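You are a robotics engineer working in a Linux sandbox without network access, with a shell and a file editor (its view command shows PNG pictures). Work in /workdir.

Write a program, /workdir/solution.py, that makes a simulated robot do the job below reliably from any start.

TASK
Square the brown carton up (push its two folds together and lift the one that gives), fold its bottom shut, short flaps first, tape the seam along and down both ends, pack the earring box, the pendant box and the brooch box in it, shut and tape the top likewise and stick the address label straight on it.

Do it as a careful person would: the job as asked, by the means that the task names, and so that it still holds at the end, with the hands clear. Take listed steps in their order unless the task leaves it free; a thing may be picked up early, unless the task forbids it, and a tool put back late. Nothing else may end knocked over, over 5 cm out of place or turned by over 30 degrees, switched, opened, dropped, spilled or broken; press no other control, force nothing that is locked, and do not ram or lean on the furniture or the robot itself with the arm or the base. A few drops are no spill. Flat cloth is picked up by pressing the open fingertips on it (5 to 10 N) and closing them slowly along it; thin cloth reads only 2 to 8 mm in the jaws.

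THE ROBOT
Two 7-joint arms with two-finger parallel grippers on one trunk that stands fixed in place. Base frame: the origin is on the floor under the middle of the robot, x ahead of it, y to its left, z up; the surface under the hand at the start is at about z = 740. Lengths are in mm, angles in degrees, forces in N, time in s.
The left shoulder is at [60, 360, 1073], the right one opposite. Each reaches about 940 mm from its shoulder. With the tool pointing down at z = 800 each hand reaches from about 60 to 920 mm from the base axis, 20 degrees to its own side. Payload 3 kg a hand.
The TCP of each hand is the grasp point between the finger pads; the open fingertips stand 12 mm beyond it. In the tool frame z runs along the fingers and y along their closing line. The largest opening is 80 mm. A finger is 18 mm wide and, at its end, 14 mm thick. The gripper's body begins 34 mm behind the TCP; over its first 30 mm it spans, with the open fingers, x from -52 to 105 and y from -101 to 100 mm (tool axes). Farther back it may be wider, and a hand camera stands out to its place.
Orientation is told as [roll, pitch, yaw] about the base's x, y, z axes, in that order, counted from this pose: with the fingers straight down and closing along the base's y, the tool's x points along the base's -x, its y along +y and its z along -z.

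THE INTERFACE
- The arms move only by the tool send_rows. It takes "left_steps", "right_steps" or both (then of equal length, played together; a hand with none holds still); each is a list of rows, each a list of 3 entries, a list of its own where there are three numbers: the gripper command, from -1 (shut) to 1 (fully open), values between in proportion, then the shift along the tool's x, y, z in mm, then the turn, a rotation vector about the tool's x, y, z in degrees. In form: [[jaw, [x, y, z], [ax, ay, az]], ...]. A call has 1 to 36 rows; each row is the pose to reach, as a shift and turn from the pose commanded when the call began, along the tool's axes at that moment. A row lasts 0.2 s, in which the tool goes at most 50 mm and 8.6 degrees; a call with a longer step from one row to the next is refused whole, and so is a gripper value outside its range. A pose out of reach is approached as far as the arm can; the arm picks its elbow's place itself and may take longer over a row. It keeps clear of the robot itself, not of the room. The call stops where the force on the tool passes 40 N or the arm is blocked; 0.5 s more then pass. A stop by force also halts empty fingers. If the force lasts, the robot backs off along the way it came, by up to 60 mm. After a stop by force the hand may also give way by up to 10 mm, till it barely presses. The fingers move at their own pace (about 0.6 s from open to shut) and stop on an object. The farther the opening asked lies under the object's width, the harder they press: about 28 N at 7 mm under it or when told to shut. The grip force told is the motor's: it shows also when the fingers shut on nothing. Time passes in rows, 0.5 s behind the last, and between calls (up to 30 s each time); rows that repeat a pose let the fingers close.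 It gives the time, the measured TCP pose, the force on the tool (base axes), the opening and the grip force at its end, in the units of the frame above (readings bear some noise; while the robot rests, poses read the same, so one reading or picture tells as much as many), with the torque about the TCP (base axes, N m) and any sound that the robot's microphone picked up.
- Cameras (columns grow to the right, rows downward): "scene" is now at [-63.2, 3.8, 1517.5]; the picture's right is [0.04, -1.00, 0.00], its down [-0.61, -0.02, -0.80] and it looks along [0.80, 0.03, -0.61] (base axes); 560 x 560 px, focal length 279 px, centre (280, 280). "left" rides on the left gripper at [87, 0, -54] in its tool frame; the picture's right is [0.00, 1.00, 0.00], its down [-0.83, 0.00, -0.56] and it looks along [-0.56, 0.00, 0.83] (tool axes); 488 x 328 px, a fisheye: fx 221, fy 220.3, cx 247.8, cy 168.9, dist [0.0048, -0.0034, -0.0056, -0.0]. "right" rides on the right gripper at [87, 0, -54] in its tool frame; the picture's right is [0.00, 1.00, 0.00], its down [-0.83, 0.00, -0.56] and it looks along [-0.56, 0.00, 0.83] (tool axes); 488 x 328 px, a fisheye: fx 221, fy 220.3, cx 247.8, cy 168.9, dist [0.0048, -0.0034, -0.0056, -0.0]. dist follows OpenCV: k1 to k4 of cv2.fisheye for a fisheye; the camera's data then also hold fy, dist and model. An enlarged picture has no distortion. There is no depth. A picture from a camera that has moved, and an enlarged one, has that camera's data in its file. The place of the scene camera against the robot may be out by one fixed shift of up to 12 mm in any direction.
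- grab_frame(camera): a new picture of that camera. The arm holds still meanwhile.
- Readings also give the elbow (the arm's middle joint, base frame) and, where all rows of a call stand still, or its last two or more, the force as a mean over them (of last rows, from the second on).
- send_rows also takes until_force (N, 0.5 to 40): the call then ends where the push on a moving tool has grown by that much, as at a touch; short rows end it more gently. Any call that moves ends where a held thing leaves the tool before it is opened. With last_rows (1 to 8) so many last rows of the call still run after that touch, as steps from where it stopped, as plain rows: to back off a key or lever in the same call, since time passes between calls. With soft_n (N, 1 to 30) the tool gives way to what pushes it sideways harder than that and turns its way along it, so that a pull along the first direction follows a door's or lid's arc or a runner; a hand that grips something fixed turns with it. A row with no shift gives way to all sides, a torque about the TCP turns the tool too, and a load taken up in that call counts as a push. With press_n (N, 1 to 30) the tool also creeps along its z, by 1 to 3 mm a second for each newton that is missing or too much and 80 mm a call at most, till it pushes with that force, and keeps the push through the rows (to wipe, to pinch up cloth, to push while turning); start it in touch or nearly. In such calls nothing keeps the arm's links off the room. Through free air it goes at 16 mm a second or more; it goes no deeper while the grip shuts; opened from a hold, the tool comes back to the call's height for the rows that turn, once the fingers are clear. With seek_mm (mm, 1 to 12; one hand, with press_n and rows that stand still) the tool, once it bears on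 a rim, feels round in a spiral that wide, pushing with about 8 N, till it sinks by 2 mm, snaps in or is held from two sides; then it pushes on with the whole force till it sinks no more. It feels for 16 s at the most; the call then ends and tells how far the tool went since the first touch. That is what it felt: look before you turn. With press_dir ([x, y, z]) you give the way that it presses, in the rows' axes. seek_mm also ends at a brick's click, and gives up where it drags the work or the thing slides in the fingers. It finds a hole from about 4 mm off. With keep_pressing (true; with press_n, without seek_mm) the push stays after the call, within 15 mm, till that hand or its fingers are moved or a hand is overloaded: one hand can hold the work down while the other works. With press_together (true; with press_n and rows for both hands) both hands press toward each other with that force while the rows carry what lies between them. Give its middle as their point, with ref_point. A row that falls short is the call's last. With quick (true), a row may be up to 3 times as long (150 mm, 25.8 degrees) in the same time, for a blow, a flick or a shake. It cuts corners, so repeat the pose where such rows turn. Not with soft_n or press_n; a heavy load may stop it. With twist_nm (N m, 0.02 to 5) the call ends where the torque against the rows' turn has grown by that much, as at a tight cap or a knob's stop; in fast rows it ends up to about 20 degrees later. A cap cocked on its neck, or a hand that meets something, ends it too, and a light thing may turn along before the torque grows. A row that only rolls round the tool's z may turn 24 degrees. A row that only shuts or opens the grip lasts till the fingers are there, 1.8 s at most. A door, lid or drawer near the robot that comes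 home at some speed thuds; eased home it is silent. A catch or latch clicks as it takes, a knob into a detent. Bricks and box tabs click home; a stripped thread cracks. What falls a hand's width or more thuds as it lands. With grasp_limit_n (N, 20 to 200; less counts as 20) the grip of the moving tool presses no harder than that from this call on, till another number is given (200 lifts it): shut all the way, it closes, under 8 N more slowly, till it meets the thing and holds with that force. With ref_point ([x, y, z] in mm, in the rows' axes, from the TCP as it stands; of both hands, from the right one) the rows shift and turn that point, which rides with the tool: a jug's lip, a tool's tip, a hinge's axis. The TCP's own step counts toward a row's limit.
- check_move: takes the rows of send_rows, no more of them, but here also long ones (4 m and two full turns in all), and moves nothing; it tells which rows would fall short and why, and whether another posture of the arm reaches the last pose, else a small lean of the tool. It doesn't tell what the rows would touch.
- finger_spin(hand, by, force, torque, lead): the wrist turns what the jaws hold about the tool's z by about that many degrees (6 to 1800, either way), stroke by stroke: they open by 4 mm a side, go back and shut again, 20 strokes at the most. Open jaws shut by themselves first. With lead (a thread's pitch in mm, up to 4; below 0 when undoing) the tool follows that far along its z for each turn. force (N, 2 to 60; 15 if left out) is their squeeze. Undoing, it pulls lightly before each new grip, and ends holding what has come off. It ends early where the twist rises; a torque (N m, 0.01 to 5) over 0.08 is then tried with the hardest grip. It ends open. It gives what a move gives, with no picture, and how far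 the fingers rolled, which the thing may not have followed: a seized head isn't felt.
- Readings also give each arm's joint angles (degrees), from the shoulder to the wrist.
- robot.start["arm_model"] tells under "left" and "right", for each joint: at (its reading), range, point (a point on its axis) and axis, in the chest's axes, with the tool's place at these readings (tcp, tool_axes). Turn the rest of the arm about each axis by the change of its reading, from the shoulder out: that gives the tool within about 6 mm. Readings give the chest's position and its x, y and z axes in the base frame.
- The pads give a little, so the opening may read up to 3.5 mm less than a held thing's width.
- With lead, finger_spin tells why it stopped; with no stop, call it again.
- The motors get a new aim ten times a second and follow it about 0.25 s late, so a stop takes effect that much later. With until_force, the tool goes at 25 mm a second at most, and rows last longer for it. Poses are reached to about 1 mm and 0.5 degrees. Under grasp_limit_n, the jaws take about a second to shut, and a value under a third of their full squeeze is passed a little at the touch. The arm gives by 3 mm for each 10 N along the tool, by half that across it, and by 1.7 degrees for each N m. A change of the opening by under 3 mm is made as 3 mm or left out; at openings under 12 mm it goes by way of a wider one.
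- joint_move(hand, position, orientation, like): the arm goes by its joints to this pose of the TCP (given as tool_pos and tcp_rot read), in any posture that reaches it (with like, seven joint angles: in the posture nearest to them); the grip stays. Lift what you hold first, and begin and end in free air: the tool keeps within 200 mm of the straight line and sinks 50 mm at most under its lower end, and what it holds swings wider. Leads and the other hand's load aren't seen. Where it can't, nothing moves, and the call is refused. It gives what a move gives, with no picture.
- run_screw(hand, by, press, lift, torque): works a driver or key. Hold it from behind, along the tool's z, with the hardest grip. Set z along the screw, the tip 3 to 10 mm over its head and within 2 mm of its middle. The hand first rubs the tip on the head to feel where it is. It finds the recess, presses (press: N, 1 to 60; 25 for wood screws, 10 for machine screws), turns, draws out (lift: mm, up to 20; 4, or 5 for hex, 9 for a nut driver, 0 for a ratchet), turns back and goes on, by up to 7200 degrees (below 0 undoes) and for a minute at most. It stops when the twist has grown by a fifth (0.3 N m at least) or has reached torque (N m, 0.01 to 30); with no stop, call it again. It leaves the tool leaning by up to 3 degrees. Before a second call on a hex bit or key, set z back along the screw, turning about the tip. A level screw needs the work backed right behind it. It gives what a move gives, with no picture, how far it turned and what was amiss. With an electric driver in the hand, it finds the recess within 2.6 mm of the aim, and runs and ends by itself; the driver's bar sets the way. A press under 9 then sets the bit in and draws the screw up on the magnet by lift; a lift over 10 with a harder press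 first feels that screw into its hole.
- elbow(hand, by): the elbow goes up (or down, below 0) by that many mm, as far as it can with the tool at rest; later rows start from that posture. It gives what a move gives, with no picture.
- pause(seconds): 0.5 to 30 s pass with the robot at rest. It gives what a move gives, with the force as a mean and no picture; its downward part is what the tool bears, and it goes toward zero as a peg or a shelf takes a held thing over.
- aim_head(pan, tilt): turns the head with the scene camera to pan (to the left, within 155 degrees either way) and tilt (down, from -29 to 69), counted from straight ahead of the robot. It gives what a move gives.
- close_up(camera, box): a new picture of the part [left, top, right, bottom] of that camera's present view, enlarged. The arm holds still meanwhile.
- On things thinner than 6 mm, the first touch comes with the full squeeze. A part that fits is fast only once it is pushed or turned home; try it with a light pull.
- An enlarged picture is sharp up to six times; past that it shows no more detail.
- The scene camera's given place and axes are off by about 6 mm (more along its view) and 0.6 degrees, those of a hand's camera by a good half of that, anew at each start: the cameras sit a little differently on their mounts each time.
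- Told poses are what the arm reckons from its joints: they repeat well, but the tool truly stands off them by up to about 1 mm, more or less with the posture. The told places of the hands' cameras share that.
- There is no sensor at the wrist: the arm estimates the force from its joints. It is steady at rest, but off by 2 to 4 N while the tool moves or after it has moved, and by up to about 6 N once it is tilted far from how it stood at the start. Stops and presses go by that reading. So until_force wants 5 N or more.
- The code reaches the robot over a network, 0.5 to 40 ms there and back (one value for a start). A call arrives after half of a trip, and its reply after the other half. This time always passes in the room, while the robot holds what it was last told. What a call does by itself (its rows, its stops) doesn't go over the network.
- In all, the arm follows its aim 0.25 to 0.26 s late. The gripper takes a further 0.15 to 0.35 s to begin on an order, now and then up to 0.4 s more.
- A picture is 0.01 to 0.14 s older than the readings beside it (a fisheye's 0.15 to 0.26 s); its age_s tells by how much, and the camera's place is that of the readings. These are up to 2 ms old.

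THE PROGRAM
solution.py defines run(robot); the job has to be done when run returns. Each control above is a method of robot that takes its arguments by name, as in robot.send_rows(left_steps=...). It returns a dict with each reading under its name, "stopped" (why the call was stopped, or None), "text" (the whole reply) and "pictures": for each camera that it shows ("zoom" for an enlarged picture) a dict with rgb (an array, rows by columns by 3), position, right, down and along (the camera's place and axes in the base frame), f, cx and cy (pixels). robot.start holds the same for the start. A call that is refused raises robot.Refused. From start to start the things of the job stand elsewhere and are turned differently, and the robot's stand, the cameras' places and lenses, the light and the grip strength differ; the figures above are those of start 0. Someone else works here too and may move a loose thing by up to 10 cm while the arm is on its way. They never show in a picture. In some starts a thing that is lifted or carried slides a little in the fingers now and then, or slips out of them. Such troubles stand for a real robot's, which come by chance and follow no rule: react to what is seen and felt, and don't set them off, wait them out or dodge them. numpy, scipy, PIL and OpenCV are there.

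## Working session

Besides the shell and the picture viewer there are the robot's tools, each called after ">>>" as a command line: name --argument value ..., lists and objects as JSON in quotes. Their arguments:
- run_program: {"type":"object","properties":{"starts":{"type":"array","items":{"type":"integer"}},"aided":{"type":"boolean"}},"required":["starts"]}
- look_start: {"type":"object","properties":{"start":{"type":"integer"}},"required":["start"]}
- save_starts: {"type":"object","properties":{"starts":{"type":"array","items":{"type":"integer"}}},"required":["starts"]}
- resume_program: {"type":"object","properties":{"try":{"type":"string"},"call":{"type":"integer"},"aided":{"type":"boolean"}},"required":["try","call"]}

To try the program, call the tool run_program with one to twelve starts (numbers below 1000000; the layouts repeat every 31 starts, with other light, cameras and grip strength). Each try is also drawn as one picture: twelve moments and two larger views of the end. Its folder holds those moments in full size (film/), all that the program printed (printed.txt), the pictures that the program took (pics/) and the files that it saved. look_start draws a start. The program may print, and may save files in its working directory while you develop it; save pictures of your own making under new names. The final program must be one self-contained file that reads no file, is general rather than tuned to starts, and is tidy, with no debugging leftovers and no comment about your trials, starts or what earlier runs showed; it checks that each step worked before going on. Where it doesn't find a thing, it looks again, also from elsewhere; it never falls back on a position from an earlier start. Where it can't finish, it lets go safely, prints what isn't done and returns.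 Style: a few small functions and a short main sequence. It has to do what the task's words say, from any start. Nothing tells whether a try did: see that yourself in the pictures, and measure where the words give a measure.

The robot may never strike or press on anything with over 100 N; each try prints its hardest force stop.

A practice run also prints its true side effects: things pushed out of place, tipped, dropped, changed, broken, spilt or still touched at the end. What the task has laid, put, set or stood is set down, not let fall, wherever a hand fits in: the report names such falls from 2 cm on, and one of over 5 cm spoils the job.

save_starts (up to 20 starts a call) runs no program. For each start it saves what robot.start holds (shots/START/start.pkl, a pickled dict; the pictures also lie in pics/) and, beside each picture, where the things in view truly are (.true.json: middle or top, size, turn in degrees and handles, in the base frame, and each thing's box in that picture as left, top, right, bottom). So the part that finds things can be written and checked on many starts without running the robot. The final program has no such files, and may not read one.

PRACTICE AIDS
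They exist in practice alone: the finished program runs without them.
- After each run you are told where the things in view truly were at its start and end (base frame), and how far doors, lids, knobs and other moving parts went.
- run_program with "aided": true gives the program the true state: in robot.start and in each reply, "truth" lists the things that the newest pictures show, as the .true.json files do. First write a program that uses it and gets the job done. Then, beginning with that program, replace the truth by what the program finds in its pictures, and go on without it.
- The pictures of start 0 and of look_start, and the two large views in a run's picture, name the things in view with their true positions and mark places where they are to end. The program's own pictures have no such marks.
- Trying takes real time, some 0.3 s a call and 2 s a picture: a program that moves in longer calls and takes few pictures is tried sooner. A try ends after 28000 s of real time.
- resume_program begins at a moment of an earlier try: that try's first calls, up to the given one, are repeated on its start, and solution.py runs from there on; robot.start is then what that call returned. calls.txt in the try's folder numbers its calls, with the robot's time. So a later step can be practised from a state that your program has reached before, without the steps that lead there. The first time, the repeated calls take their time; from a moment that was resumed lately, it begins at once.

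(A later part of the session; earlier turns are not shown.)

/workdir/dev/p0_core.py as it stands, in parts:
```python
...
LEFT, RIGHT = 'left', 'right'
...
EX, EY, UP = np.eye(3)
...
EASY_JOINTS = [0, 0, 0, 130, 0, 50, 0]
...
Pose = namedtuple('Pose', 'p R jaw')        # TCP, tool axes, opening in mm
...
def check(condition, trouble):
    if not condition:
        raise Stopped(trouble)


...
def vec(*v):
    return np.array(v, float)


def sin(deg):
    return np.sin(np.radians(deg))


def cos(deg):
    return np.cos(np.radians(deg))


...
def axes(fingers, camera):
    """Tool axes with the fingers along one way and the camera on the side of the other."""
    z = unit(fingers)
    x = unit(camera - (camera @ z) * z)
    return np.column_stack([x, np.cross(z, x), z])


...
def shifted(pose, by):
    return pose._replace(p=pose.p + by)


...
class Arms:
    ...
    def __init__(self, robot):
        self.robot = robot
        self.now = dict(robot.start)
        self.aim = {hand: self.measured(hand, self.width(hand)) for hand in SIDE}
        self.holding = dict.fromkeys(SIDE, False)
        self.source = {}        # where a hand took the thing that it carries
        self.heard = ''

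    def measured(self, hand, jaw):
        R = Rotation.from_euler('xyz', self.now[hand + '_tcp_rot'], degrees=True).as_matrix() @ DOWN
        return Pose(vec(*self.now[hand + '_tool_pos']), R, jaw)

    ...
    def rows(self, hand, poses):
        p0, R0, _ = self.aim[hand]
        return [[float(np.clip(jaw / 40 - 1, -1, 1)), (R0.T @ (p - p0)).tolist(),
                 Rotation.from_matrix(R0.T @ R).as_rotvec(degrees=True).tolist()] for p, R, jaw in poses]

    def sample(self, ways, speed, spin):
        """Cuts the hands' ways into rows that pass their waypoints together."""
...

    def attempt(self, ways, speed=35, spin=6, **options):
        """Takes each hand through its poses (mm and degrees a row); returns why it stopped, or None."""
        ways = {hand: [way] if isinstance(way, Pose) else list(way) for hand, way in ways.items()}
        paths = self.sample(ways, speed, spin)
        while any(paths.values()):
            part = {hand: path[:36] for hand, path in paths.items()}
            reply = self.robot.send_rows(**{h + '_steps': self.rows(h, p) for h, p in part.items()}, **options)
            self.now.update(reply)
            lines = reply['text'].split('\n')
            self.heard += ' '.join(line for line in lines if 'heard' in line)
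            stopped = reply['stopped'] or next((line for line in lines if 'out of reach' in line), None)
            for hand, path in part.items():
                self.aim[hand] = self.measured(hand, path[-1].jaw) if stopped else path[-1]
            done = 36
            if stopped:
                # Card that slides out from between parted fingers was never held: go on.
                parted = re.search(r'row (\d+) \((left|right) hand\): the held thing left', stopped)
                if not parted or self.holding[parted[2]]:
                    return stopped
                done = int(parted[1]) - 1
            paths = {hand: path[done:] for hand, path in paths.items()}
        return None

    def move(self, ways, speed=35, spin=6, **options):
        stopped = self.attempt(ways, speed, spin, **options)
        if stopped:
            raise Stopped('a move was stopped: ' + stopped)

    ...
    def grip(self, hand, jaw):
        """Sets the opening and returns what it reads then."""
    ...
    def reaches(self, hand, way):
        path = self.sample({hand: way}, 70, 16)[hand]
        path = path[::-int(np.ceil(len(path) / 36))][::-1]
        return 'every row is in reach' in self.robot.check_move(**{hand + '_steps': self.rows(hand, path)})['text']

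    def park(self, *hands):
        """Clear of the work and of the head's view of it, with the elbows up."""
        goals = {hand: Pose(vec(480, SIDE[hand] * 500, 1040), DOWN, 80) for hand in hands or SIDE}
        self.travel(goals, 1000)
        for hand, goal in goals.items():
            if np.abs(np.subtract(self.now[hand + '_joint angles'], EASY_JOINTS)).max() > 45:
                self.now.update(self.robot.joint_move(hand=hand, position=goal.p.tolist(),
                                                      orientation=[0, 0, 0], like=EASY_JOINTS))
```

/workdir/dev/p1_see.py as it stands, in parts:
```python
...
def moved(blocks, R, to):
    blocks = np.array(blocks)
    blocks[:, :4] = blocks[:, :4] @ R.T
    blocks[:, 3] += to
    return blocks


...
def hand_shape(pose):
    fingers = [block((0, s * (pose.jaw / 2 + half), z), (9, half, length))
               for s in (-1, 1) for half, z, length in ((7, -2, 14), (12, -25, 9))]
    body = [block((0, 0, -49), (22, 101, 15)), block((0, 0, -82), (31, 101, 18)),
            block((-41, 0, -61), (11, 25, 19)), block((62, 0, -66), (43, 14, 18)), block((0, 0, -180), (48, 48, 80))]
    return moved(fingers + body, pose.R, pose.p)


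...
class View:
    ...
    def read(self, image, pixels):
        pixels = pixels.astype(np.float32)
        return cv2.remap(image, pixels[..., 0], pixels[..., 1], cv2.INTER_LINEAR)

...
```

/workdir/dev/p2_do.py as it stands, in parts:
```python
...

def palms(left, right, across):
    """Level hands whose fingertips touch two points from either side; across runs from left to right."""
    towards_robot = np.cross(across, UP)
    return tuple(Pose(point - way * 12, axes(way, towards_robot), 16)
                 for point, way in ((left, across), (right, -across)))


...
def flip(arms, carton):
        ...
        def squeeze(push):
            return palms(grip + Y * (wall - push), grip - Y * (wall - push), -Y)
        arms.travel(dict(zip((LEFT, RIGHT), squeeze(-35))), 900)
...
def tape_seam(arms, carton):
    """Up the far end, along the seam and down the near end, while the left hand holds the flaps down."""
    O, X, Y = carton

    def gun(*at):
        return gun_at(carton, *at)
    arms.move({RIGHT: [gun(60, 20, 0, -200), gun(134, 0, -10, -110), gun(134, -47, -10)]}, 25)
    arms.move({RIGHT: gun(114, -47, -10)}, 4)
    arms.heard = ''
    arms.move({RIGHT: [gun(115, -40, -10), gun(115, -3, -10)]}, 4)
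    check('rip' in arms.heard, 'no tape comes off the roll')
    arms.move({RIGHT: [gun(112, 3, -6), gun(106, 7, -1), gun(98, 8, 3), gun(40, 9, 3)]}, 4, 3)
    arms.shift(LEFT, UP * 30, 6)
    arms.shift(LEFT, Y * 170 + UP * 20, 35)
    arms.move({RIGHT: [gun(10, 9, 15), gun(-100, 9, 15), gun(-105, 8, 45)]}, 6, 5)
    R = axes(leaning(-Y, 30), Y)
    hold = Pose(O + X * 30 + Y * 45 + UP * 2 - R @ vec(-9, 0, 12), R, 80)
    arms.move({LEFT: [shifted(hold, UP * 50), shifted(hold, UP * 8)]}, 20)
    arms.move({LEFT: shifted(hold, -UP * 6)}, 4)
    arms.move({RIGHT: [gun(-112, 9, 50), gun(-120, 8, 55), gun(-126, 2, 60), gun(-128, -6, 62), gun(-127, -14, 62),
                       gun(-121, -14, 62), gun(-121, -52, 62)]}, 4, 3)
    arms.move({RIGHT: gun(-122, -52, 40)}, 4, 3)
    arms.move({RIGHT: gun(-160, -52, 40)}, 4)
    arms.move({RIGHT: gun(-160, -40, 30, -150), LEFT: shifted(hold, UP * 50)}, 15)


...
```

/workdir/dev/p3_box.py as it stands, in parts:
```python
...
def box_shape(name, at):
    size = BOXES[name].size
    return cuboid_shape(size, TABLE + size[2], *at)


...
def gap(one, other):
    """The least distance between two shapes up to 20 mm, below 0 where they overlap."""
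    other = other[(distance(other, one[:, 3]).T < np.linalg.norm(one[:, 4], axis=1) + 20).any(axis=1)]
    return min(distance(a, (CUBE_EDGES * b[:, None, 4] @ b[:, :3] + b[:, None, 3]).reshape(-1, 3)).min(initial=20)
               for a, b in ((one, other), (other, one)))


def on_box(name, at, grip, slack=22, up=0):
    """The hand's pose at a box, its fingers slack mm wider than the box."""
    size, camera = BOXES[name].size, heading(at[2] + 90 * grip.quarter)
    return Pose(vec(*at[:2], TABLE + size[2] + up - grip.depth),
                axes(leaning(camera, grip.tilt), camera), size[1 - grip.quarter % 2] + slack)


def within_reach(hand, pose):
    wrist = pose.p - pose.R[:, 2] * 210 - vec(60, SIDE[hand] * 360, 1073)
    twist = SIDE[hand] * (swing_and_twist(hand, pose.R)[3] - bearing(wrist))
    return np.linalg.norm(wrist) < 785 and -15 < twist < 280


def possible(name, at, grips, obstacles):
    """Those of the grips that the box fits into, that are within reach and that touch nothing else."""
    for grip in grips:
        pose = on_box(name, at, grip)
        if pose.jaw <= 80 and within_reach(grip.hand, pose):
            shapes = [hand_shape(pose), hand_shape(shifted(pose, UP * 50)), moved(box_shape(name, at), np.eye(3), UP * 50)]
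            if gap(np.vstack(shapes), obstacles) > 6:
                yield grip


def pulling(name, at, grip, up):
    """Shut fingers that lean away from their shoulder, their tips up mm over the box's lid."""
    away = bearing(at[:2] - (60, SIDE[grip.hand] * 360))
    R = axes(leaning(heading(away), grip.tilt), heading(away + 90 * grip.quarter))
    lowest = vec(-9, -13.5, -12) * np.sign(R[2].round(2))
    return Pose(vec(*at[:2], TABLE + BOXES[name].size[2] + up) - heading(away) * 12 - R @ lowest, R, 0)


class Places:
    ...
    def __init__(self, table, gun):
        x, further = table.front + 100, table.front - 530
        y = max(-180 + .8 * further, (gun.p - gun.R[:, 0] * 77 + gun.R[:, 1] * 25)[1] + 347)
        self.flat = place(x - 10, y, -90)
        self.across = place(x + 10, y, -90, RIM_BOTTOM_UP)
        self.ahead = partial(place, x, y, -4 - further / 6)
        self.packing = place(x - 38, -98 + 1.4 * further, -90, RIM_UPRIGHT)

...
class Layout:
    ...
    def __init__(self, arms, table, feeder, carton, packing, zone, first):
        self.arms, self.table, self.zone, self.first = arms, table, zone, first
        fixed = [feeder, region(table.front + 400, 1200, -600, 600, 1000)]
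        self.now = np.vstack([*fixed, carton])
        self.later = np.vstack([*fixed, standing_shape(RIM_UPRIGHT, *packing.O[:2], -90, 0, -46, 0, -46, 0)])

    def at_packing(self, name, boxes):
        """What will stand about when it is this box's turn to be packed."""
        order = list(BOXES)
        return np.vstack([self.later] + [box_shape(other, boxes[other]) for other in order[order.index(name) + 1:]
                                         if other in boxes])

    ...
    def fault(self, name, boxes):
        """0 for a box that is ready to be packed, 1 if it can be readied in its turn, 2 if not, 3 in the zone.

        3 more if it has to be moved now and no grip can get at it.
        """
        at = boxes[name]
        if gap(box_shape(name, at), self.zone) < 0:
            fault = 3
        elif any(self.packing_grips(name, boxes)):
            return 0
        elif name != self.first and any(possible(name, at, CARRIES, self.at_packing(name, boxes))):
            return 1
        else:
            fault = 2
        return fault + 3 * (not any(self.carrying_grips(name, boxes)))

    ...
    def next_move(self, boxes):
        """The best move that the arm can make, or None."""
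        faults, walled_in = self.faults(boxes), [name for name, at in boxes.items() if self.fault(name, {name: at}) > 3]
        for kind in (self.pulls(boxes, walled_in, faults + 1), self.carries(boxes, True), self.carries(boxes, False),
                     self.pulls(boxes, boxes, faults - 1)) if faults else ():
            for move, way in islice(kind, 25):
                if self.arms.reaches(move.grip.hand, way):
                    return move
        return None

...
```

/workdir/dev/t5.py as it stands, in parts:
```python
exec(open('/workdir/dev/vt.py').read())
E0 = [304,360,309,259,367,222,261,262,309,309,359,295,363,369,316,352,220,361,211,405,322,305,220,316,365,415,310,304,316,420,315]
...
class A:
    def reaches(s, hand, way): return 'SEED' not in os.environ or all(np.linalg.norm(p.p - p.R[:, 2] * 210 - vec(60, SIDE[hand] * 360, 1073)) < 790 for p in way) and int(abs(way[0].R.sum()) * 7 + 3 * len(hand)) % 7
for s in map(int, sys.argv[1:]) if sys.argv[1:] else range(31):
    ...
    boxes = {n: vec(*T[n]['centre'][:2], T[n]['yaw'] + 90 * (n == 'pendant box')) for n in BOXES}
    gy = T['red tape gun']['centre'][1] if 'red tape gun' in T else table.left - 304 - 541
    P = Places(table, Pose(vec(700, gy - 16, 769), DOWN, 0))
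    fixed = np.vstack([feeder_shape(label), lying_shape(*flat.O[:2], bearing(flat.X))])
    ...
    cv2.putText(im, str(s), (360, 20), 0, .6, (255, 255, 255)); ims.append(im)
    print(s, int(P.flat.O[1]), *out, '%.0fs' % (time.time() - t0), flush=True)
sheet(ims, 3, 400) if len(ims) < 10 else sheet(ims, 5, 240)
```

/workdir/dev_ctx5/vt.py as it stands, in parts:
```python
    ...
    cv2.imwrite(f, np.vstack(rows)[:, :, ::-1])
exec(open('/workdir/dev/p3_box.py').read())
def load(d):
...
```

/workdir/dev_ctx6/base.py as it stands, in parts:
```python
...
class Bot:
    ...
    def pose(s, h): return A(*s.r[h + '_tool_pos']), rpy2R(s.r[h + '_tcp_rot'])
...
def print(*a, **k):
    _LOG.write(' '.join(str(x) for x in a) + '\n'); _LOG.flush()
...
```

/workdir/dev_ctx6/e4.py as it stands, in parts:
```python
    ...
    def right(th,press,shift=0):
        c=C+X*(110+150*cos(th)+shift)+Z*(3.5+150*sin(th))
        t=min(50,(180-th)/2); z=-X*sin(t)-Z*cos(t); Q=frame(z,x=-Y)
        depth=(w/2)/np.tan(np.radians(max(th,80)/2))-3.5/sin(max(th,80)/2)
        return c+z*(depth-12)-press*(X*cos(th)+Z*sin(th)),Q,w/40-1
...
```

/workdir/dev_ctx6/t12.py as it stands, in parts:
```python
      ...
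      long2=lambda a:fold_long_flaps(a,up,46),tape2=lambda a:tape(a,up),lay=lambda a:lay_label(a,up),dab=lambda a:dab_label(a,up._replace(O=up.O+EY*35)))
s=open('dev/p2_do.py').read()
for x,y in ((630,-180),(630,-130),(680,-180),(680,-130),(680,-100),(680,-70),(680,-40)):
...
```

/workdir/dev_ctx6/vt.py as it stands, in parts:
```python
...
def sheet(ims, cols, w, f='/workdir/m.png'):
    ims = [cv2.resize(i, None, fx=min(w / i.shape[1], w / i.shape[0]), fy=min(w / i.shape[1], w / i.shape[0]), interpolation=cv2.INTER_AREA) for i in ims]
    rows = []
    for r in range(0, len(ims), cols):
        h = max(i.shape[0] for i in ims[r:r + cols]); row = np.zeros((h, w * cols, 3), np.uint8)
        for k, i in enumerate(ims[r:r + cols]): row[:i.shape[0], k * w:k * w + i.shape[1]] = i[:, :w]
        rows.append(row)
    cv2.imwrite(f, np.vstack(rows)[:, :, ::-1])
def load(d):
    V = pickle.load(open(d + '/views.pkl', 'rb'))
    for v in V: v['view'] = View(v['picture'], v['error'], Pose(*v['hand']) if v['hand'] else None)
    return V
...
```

```bash
cd /workdir && python3 - <<'E'
def sub(f, a, b):
    s=open(f).read(); assert s.count(a)==1, (f,a); open(f,'w').write(s.replace(a,b))
f='dev/p0_core.py'
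sub(f,"        self.heard = ''\n","")
sub(f,"""            reply = self.robot.send_rows(**{h + '_steps': self.rows(h, p) for h, p in part.items()}, **options)
            self.now.update(reply)
            lines = reply['text'].split('\\n')
            self.heard += ' '.join(line for line in lines if 'heard' in line)
            stopped = reply['stopped'] or next((line for line in lines if 'out of reach' in line), None)
""","""            stopped = self.send(part, **options)
""")
sub(f,"""    def attempt(self, ways""","""    def send(self, paths, **options):
        \"\"\"Makes one call; returns why it fell short, or None.\"\"\"
        try:
            reply = self.robot.send_rows(**{h + '_steps': self.rows(h, path) for h, path in paths.items()}, **options)
        except self.robot.Refused as refusal:
            reply = {**self.robot.pause(seconds=.5), 'stopped': str(refusal)}
        self.now.update(reply)
        return reply['stopped'] or next((line for line in reply['text'].split('\\n') if 'out of reach' in line), None)

    def attempt(self, ways""")
f='dev/p2_do.py'
sub(f,"""gun(134, -47, -10)]}, 25)
    arms.move({RIGHT: gun(114, -47, -10)}, 4)
    arms.heard = ''
    arms.move({RIGHT: [gun(115, -40, -10), gun(115, -3, -10)]}, 4)
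    check('rip' in arms.heard, 'no tape comes off the roll')
""","""gun(134, -42, -10)]}, 25)
    arms.move({RIGHT: gun(114, -42, -10)}, 4)
    arms.move({RIGHT: [gun(115, -35, -10), gun(115, -3, -10)]}, 4)
""")
sub(f,"""gun(-121, -52, 62)]}, 4, 3)
    arms.move({RIGHT: gun(-122, -52, 40)}, 4, 3)
    arms.move({RIGHT: gun(-160, -52, 40)}, 4)
    arms.move({RIGHT: gun(-160, -40, 30, -150)""","""gun(-121, -41, 62)]}, 4, 3)
    arms.move({RIGHT: gun(-122, -41, 40)}, 4, 3)
    arms.move({RIGHT: gun(-160, -41, 40)}, 4)
    arms.move({RIGHT: gun(-160, -35, 30, -150)""")
sub(f,'''def palms(left, right, across):
    """Level hands whose fingertips touch two points from either side; across runs from left to right."""
    towards_robot = np.cross(across, UP)
    return tuple(Pose(point - way * 12, axes(way, towards_robot), 16)
                 for point, way in ((left, across), (right, -across)))
''','''def palms(left, right, across, slant=0):
    """Level hands whose fingertips touch two points from either side; across runs from left to right."""
    towards_robot = np.cross(across, UP)
    turns = [axes(way * cos(slant) - towards_robot * sin(slant), towards_robot) for way in (across, -across)]
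    return [Pose(point - R @ vec(9 * (slant > 0), 0, 12), R, 16) for point, R in zip((left, right), turns)]
''')
sub(f,"grip - Y * (wall - push), -Y)","grip - Y * (wall - push), -Y, 20)")
f='dev/p3_box.py'
sub(f,"(gun.p - gun.R[:, 0] * 77 + gun.R[:, 1] * 25)[1] + 347)","gun.p[1] + max(0, 110 * gun.R[1, 0]) + 390)")
sub(f,"""                if self.arms.reaches(move.grip.hand, way):
                    return move
""","""                key = move.grip.hand, np.round([pose.p for pose in way]).tobytes(), way[0].R.tobytes()
                if key not in self.reached:
                    self.reached[key] = self.arms.reaches(move.grip.hand, way)
                if self.reached[key]:
                    return move
""")
sub(f,"        fixed = [feeder,","        self.reached = {}\n        fixed = [feeder,")
s=open('dev/t5.py').read()
s=s.replace("    gy = T['red tape gun']['centre'][1] if 'red tape gun' in T else table.left - 304 - 541\n","    gy = [-562,-506,-555,-660,-520,-680,-643,-620,-550,-555,-467,-632,-505,-543,-605,-575,-700,-533,-690,-518,-600,-595,-675,-600,-530,-542,-548,-622,-545,-485,-578][s] + 16\n")
open('dev/t5.py','w').write(s)
exec(open('/workdir/dev/vt.py').read())
V=load('runs/060_start45'); print([v['n'] for v in V][-4:])
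sheet([v['picture']['rgb'] for v in V[-2:]]+[np.array(__import__('PIL.Image').Image.open(sorted(glob.glob('runs/060_start45/film/*'))[-1]))[:,:,:3]],3,400)
E
./mp.sh; python3 dev/t5.py | cut -c1-150 | grep -E "LEFT|FAIL| [5-9]s|[0-9][0-9]s"; grep -c . runs/060_start60/calls.txt; awk '{print $4}' runs/060_start60/calls.txt | sort | uniq -c
```

```text
[415, 416, 429, 434]
9 -165 pen:PULLl10 ear:l25 pen:r25 bro:r45 bro:r25 | | | | 9s
23 -138 ear:PULLr10 bro:PULLr42 ear:l0 pen:l0 bro:l45 | | | | 5s
1947
   1522 check_move
     64 close_up
     20 grab_frame
      6 joint_move
     20 pause
    315 send_rows
```

View /workdir/m.png

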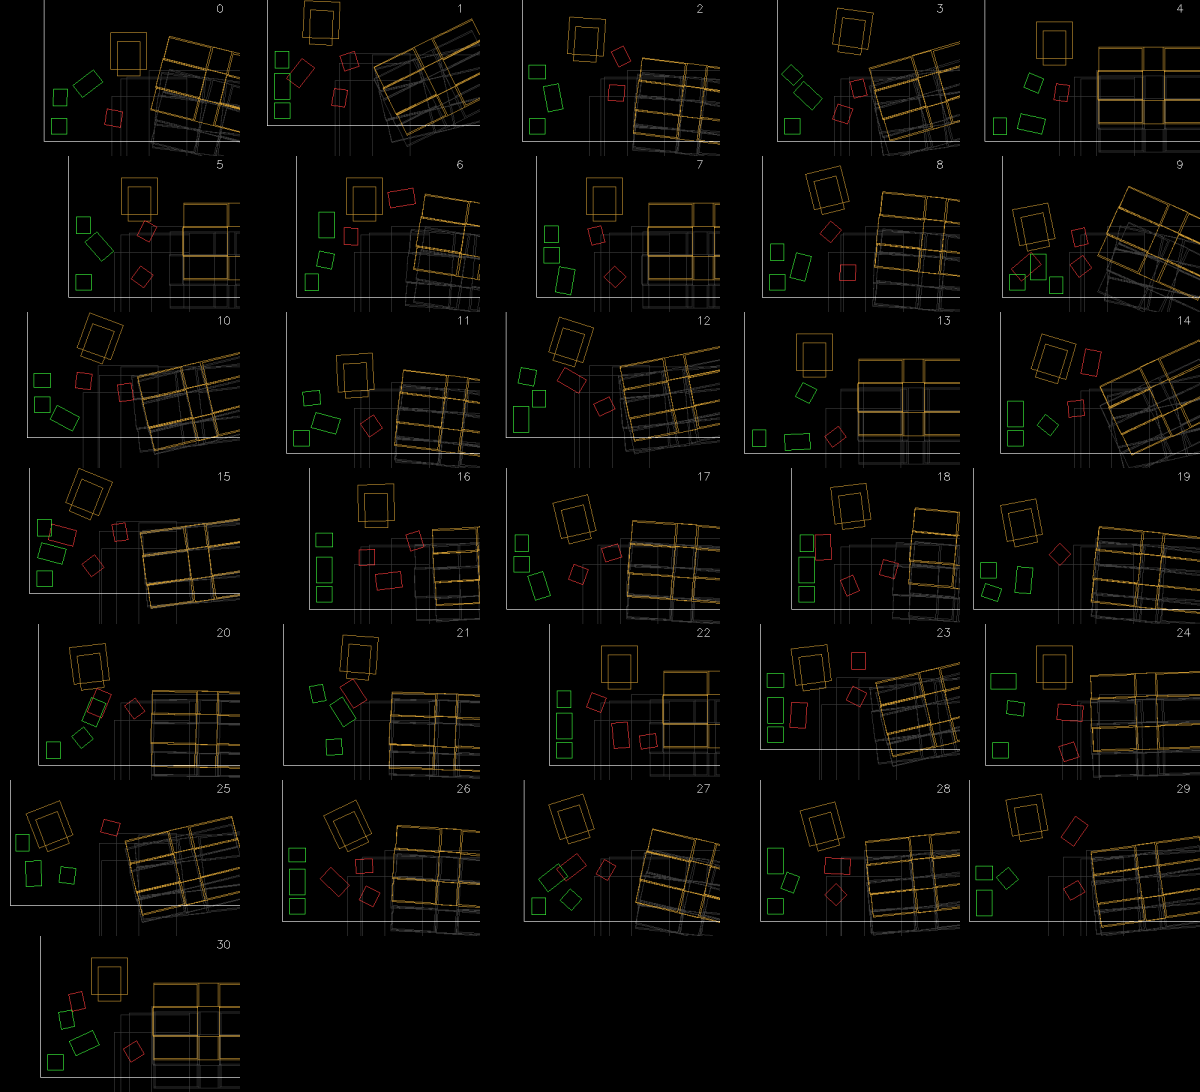

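```bash
cd /workdir && python3 - <<'E'
exec(open('/workdir/dev/vt.py').read())
V=load('runs/060_start45')
sheet([v['picture']['rgb'] for v in V[-2:]]+[cv2.imread(sorted(glob.glob('runs/060_start45/film/*'))[-1])[:,:,::-1]],3,400)
E
grep -B1 -A3 "plan" runs/060_start60/log.txt | grep plan | cut -c1-200 | head; grep -c check_move runs/060_start60/calls.txt; grep -n "joint_move" runs/060_start45/calls.txt | tr '\n' ' '
```

```text
   plan [0, 5, 3] pull pen r1/35 [814  35 145]; carr bro l0/0 [586 360   0];
   plan [0, 2, 3] carr bro l0/0 [586 360   0];
   plan [0, 2, 0]
   plan [0, 2, 0]
   plan [0, 2, 0]
   plan [0, 5, 0] pull pen l1/35 [753  70 145]; carr pen l0/0 [736 360   0];
   plan [0, 3, 0] carr pen l0/0 [736 360   0];
   plan [0, 3, 0] carr pen l0/0 [736 360   0];
   plan [0, 0, 0]
   plan [0, 0, 0]
1522
99:99 161.0 s joint_move 128:128 221.5 s joint_move 143:143 267.6 s joint_move 174:174 343.4 s joint_move 244:244 549.0 s joint_move 350:350 805.9 s joint_move 367:367 863.1 s joint_move 411:411 992.2 s joint_move 
```

View /workdir/m.png

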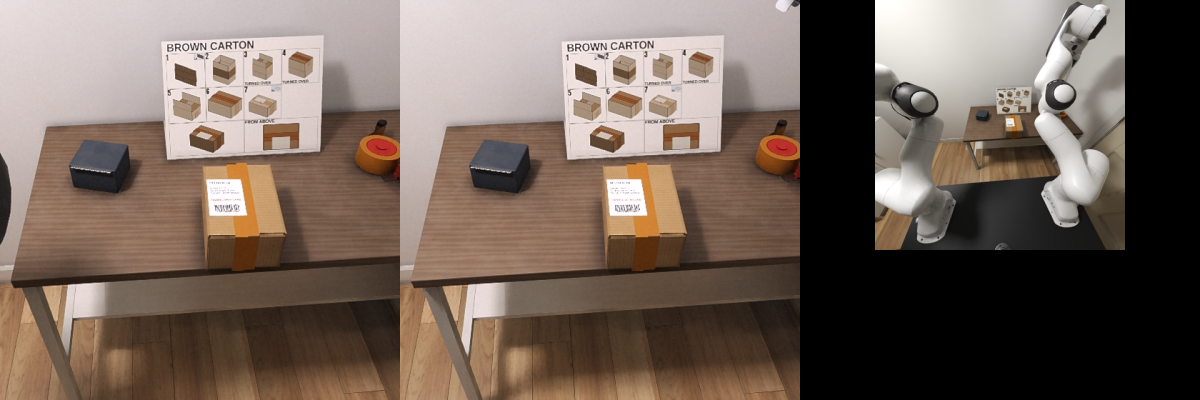

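```bash
cd /workdir && python3 - <<'E'
def sub(f, a, b):
    s=open(f).read(); assert s.count(a)==1, (f,a); open(f,'w').write(s.replace(a,b))
f='dev/p0_core.py'
sub(f,"        self.source = {}        # where a hand took the thing that it carries\n","        self.source = {}        # where a hand took the thing that it carries\n        self.asked = {}\n")
sub(f,"""        path = self.sample({hand: way}, 70, 16)[hand]
        path = path[::-int(np.ceil(len(path) / 36))][::-1]
        return 'every row is in reach' in self.robot.check_move(**{hand + '_steps': self.rows(hand, path)})['text']
""","""        \"\"\"Whether the parked hand can go this way.\"\"\"
        key = hand, np.round([np.vstack([pose.p, pose.R * 100]) for pose in way]).tobytes()
        if key not in self.asked:
            path = self.sample({hand: way}, 70, 16)[hand]
            rows = self.rows(hand, path[::-int(np.ceil(len(path) / 36))][::-1])
            self.asked[key] = 'every row is in reach' in self.robot.check_move(**{hand + '_steps': rows})['text']
        return self.asked[key]
""")
sub(f,"""            if np.abs(np.subtract(self.now[hand + '_joint angles'], EASY_JOINTS)).max() > 45:
""","""            twisted = np.abs(np.subtract(self.now[hand + '_joint angles'], EASY_JOINTS)).max() > 45
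            if twisted or np.linalg.norm(self.measured(hand, 80).p - goal.p) > 2.5:
""")
f='dev/p3_box.py'
sub(f,"""                key = move.grip.hand, np.round([pose.p for pose in way]).tobytes(), way[0].R.tobytes()
                if key not in self.reached:
                    self.reached[key] = self.arms.reaches(move.grip.hand, way)
                if self.reached[key]:
                    return move
""","""                if self.arms.reaches(move.grip.hand, way):
                    return move
""")
sub(f,"        self.reached = {}\n","")
s=open(f).read(); a=s.index('def possible('); b=s.index('def pulling(')
s=s[:a]+s[b:]
s=s.replace(" possible(name"," self.possible(name").replace("any(possible(","any(self.possible(")
s=s.replace("    def at_packing(",'''    def possible(self, name, at, grips, obstacles):
        """Those of the grips that the box fits into, that touch nothing else and that the arm can reach."""
        for grip in grips:
            pose, lifted = on_box(name, at, grip), on_box(name, at, grip, up=50)
            if pose.jaw <= 80 and within_reach(grip.hand, pose):
                shapes = [hand_shape(pose), hand_shape(lifted), moved(box_shape(name, at), np.eye(3), UP * 50)]
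                if gap(np.vstack(shapes), obstacles) > 6 and self.arms.reaches(grip.hand, [shifted(pose, UP * 100), pose]):
                    yield grip

    def at_packing(''')
open(f,'w').write(s)
s=open('dev/t5.py').read()
s=s.replace("    def reaches(s, hand, way): return","    K = set()\n    def reaches(s, hand, way):\n        A.K.add((hand, np.round([p.p for p in way]).tobytes(), way[0].R.round(2).tobytes())); return")
s=s.replace("'%.0fs' % (time.time() - t0), flush=True)","'%.0fs' % (time.time() - t0), len(A.K), flush=True); A.K.clear()")
open('dev/t5.py','w').write(s)
E
./mp.sh; grep -n "possible(" dev/p3_box.py | cut -c1-120; (SEED=3 python3 dev/t5.py > t5_3.txt 2>&1 &); python3 dev/t5.py | awk '{printf "%s:%s/%s%s ", $1,$(NF-1),$NF, ($0~/LEFT|FAIL/)?"!":""}'; sleep 60; echo; grep -E "LEFT|FAIL|Error" t5_3.txt | cut -c1-170
```

```text
86:    def possible(self, name, at, grips, obstacles):
103:        return self.possible(name, boxes[name], grips, self.at_packing(name, boxes))
115:        elif name != self.first and any(self.possible(name, at, CARRIES, self.at_packing(name, boxes))):
138:        return self.possible(name, boxes[name], CARRIES, self.obstacles(name, boxes))
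147:                for grip in self.possible(name, to, grips, self.obstacles(name, boxes)):
0:0s/23 1:0s/43 2:0s/40 3:0s/58 4:0s/22 5:1s/66 6:2s/28 7:0s/50 8:1s/52 9:10s/81 10:0s/38 11:0s/15 12:1s/46 13:0s/32 14:4s/43 15:1s/38 16:0s/46 17:0s/47 18:1s/64 19:0s/10 20:1s/34 21:1s/12 22:0s/50 23:5s/59 24:0s/38 25:0s/16 26:1s/54 27:0s/43 28:1s/34 29:1s/44 30:1s/34 
6 -177 pen:PULLr35 pen:r25 bro:l0 | | pen:PULLl35 LEFT[0, 5, 0] | pen:PULLl35 pen:PULLl35 bro:l0 pen:l0 | 36s 109
18 -177 ear:l0 pen:l0 bro:l0 | | LEFT[0, 5, 0] | pen:PULLl35 | 12s 79
19 -128 pen:PULLl10 ear:l45 | | LEFT[5, 0, 0] FAIL | | 4s 39
```

```bash
cd /workdir && ls && wc -l dev/p*.py solution.py
```

```text
all.png
brief.py
dev
dev_ctx5
dev_ctx6
final.sh
last.sh
log.txt
m.png
m1.png
mk.sh
mont.py
mp.sh
pics
prof.py
runs
shots
solution.py
start0
summ.py
t5_1.txt
t5_2.txt
t5_3.txt
z.sh
   230 dev/p0_core.py
   446 dev/p1_see.py
   317 dev/p2_do.py
   225 dev/p3_box.py
   212 dev/p4_job.py
  1521 solution.py
  2951 total
```

```bash
cd /workdir && cat dev/p0_core.py
```

```text
import re
from collections import namedtuple
from contextlib import suppress
from functools import partial
from itertools import islice, permutations, product

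import cv2
import numpy as np
from scipy.optimize import least_squares
from scipy.spatial.transform import Rotation

LEFT, RIGHT = 'left', 'right'
SIDE = {LEFT: 1, RIGHT: -1}
EX, EY, UP = np.eye(3)
DOWN = np.diag([-1., 1., -1.])      # tool axes at roll, pitch, yaw = 0
EASY_JOINTS = [0, 0, 0, 130, 0, 50, 0]
TABLE = 740.

# The carton, by its inner faces, on which its creases lie.
CARD, HALF_LENGTH, HALF_WIDTH, HALF_HEIGHT, FLAP, SLOT = 3.5, 110., 75., 50.7, 76.4, 2.75
RIM_BOTTOM_UP, RIM_UPRIGHT = 917., 843.3    # height of the upper long creases
LABEL, FEEDER_TOP = (114, 76, .4), 815.
PACKING_TILT = 23

Box = namedtuple('Box', 'size tint')        # the tint is counted from the table's
BOXES = {'earring box': Box((52, 52, 30), (-.01, -.2)),
         'pendant box': Box((85, 52, 28), (-.29, -.02)),
         'brooch box': Box((56, 45, 32), (-.17, -.13))}

Pose = namedtuple('Pose', 'p R jaw')        # TCP, tool axes, opening in mm
Place = namedtuple('Place', 'O X Y')        # a point and two level axes
Table = namedtuple('Table', 'front left')   # the x and the y of two edges
Grip = namedtuple('Grip', 'hand quarter tilt depth')     # a way to hold a box
Move = namedtuple('Move', 'act name grip to')            # of a box
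Match = namedtuple('Match', 'samples pixels normals weight met lit')


class Failed(Exception):
    """A step did not work and could not be made good."""


class Stopped(Failed):
    """A move or a grip went wrong; the step may be tried again."""


def check(condition, trouble):
    if not condition:
        raise Stopped(trouble)


# ---------------------------------------------------------------- geometry

def vec(*v):
    return np.array(v, float)


def sin(deg):
    return np.sin(np.radians(deg))


def cos(deg):
    return np.cos(np.radians(deg))


def unit(v):
    return np.asarray(v, float) / np.linalg.norm(v)


def heading(deg):
    return vec(cos(deg), sin(deg), 0)


def bearing(v):
    return np.degrees(np.arctan2(v[1], v[0]))


def wrap(deg, period=360):
    return (deg + period / 2) % period - period / 2


def turn(axis, deg):
    return Rotation.from_rotvec(unit(axis) * deg, degrees=True).as_matrix()


def place(x, y, yaw, z=TABLE):
    return Place(vec(x, y, z), heading(yaw), heading(yaw + 90))


def axes(fingers, camera):
    """Tool axes with the fingers along one way and the camera on the side of the other."""
    z = unit(fingers)
    x = unit(camera - (camera @ z) * z)
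    return np.column_stack([x, np.cross(z, x), z])


def leaning(towards, deg):
    """The way of fingers that point down and by deg towards a level direction."""
    return towards * sin(deg) - UP * cos(deg)


def shifted(pose, by):
    return pose._replace(p=pose.p + by)


def swing_and_twist(hand, R):
    """Lean of the tool and bearing of its camera, counted the way round that the wrist can go."""
    axis = np.cross(-UP, R[:, 2])
    swing = axis / (np.linalg.norm(axis) + 1e-9) * np.degrees(np.arccos(np.clip(-R[2, 2], -1, 1)))
    twist = bearing(Rotation.from_rotvec(-swing, degrees=True).apply(R[:, 0]))
    return np.r_[swing, SIDE[hand] * ((SIDE[hand] * twist + 60) % 360 - 60)]


def between(hand, a, b, k):
    s = swing_and_twist(hand, a.R) * (1 - k) + swing_and_twist(hand, b.R) * k
    R = Rotation.from_rotvec(s[:3], degrees=True).as_matrix() @ axes(-UP, heading(s[3]))
    return Pose(a.p + (b.p - a.p) * k, R, a.jaw + (b.jaw - a.jaw) * k)


# -------------------------------------------------------------------- arms

class Arms:
    """Moves the hands through poses given in the base frame."""

    def __init__(self, robot):
        self.robot = robot
        self.now = dict(robot.start)
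        self.aim = {hand: self.measured(hand, self.width(hand)) for hand in SIDE}
        self.holding = dict.fromkeys(SIDE, False)
        self.source = {}        # where a hand took the thing that it carries
        self.asked = {}

    def measured(self, hand, jaw):
        R = Rotation.from_euler('xyz', self.now[hand + '_tcp_rot'], degrees=True).as_matrix() @ DOWN
        return Pose(vec(*self.now[hand + '_tool_pos']), R, jaw)

    def width(self, hand):
        return self.now[hand + '_grip_width']

    def force(self, hand):
        return vec(*self.now[hand + '_contact_force'])

    def rows(self, hand, poses):
        p0, R0, _ = self.aim[hand]
        return [[float(np.clip(jaw / 40 - 1, -1, 1)), (R0.T @ (p - p0)).tolist(),
                 Rotation.from_matrix(R0.T @ R).as_rotvec(degrees=True).tolist()] for p, R, jaw in poses]

    def sample(self, ways, speed, spin):
        """Cuts the hands' ways into rows that pass their waypoints together."""
        last, paths = dict(self.aim), {hand: [] for hand in ways}
        for i in range(max(map(len, ways.values()))):
            goal = {hand: way[min(i, len(way) - 1)] for hand, way in ways.items()}
            need = max(max(np.linalg.norm(goal[h].p - last[h].p) / speed,
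                           np.linalg.norm(swing_and_twist(h, goal[h].R) - swing_and_twist(h, last[h].R)) / spin,
                           abs(goal[h].jaw - last[h].jaw) / 25) for h in ways)
            n = max(1, int(np.ceil(need - 1e-6)))
            for hand in ways:
                paths[hand] += [between(hand, last[hand], goal[hand], k / n) for k in range(1, n + 1)]
            last = goal
        return paths

    def send(self, paths, **options):
        """Makes one call; returns why it fell short, or None."""
        try:
            reply = self.robot.send_rows(**{h + '_steps': self.rows(h, path) for h, path in paths.items()}, **options)
        except self.robot.Refused as refusal:
            reply = {**self.robot.pause(seconds=.5), 'stopped': str(refusal)}
        self.now.update(reply)
        return reply['stopped'] or next((line for line in reply['text'].split('\n') if 'out of reach' in line), None)

    def attempt(self, ways, speed=35, spin=6, **options):
        """Takes each hand through its poses (mm and degrees a row); returns why it stopped, or None."""
        ways = {hand: [way] if isinstance(way, Pose) else list(way) for hand, way in ways.items()}
        paths = self.sample(ways, speed, spin)
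        while any(paths.values()):
            part = {hand: path[:36] for hand, path in paths.items()}
            stopped = self.send(part, **options)
            for hand, path in part.items():
                self.aim[hand] = self.measured(hand, path[-1].jaw) if stopped else path[-1]
            done = 36
            if stopped:
                # Card that slides out from between parted fingers was never held: go on.
                parted = re.search(r'row (\d+) \((left|right) hand\): the held thing left', stopped)
                if not parted or self.holding[parted[2]]:
                    return stopped
                done = int(parted[1]) - 1
            paths = {hand: path[done:] for hand, path in paths.items()}
        return None

    def move(self, ways, speed=35, spin=6, **options):
        stopped = self.attempt(ways, speed, spin, **options)
        if stopped:
            raise Stopped('a move was stopped: ' + stopped)

    def shift(self, hand, by, speed=20):
        self.move({hand: shifted(self.aim[hand], by)}, speed)

    def grip(self, hand, jaw):
        """Sets the opening and returns what it reads then."""
        self.aim[hand] = self.aim[hand]._replace(jaw=jaw)
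        self.holding[hand] = False
        self.source.pop(hand, None)
        self.attempt({hand: [self.aim[hand]] * 4})
        self.holding[hand] = self.now[hand + '_gripper_force'] > 3
        return self.width(hand)

    def route(self, hand, goal, height):
        """Up to a height, across, and down to the goal."""
        return [shifted(pose, UP * max(0, height - pose.p[2])) for pose in (self.aim[hand], goal)] + [goal]

    def travel(self, goals, height):
        self.move({hand: self.route(hand, goal, height) for hand, goal in goals.items()})

    def reaches(self, hand, way):
        """Whether the parked hand can go this way."""
        key = hand, np.round([np.vstack([pose.p, pose.R * 100]) for pose in way]).tobytes()
        if key not in self.asked:
            path = self.sample({hand: way}, 70, 16)[hand]
            rows = self.rows(hand, path[::-int(np.ceil(len(path) / 36))][::-1])
            self.asked[key] = 'every row is in reach' in self.robot.check_move(**{hand + '_steps': rows})['text']
        return self.asked[key]

    def park(self, *hands):
        """Clear of the work and of the head's view of it, with the elbows up."""
        goals = {hand: Pose(vec(480, SIDE[hand] * 500, 1040), DOWN, 80) for hand in hands or SIDE}
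        self.travel(goals, 1000)
        for hand, goal in goals.items():
            twisted = np.abs(np.subtract(self.now[hand + '_joint angles'], EASY_JOINTS)).max() > 45
            if twisted or np.linalg.norm(self.measured(hand, 80).p - goal.p) > 2.5:
                self.now.update(self.robot.joint_move(hand=hand, position=goal.p.tolist(),
                                                      orientation=[0, 0, 0], like=EASY_JOINTS))
```

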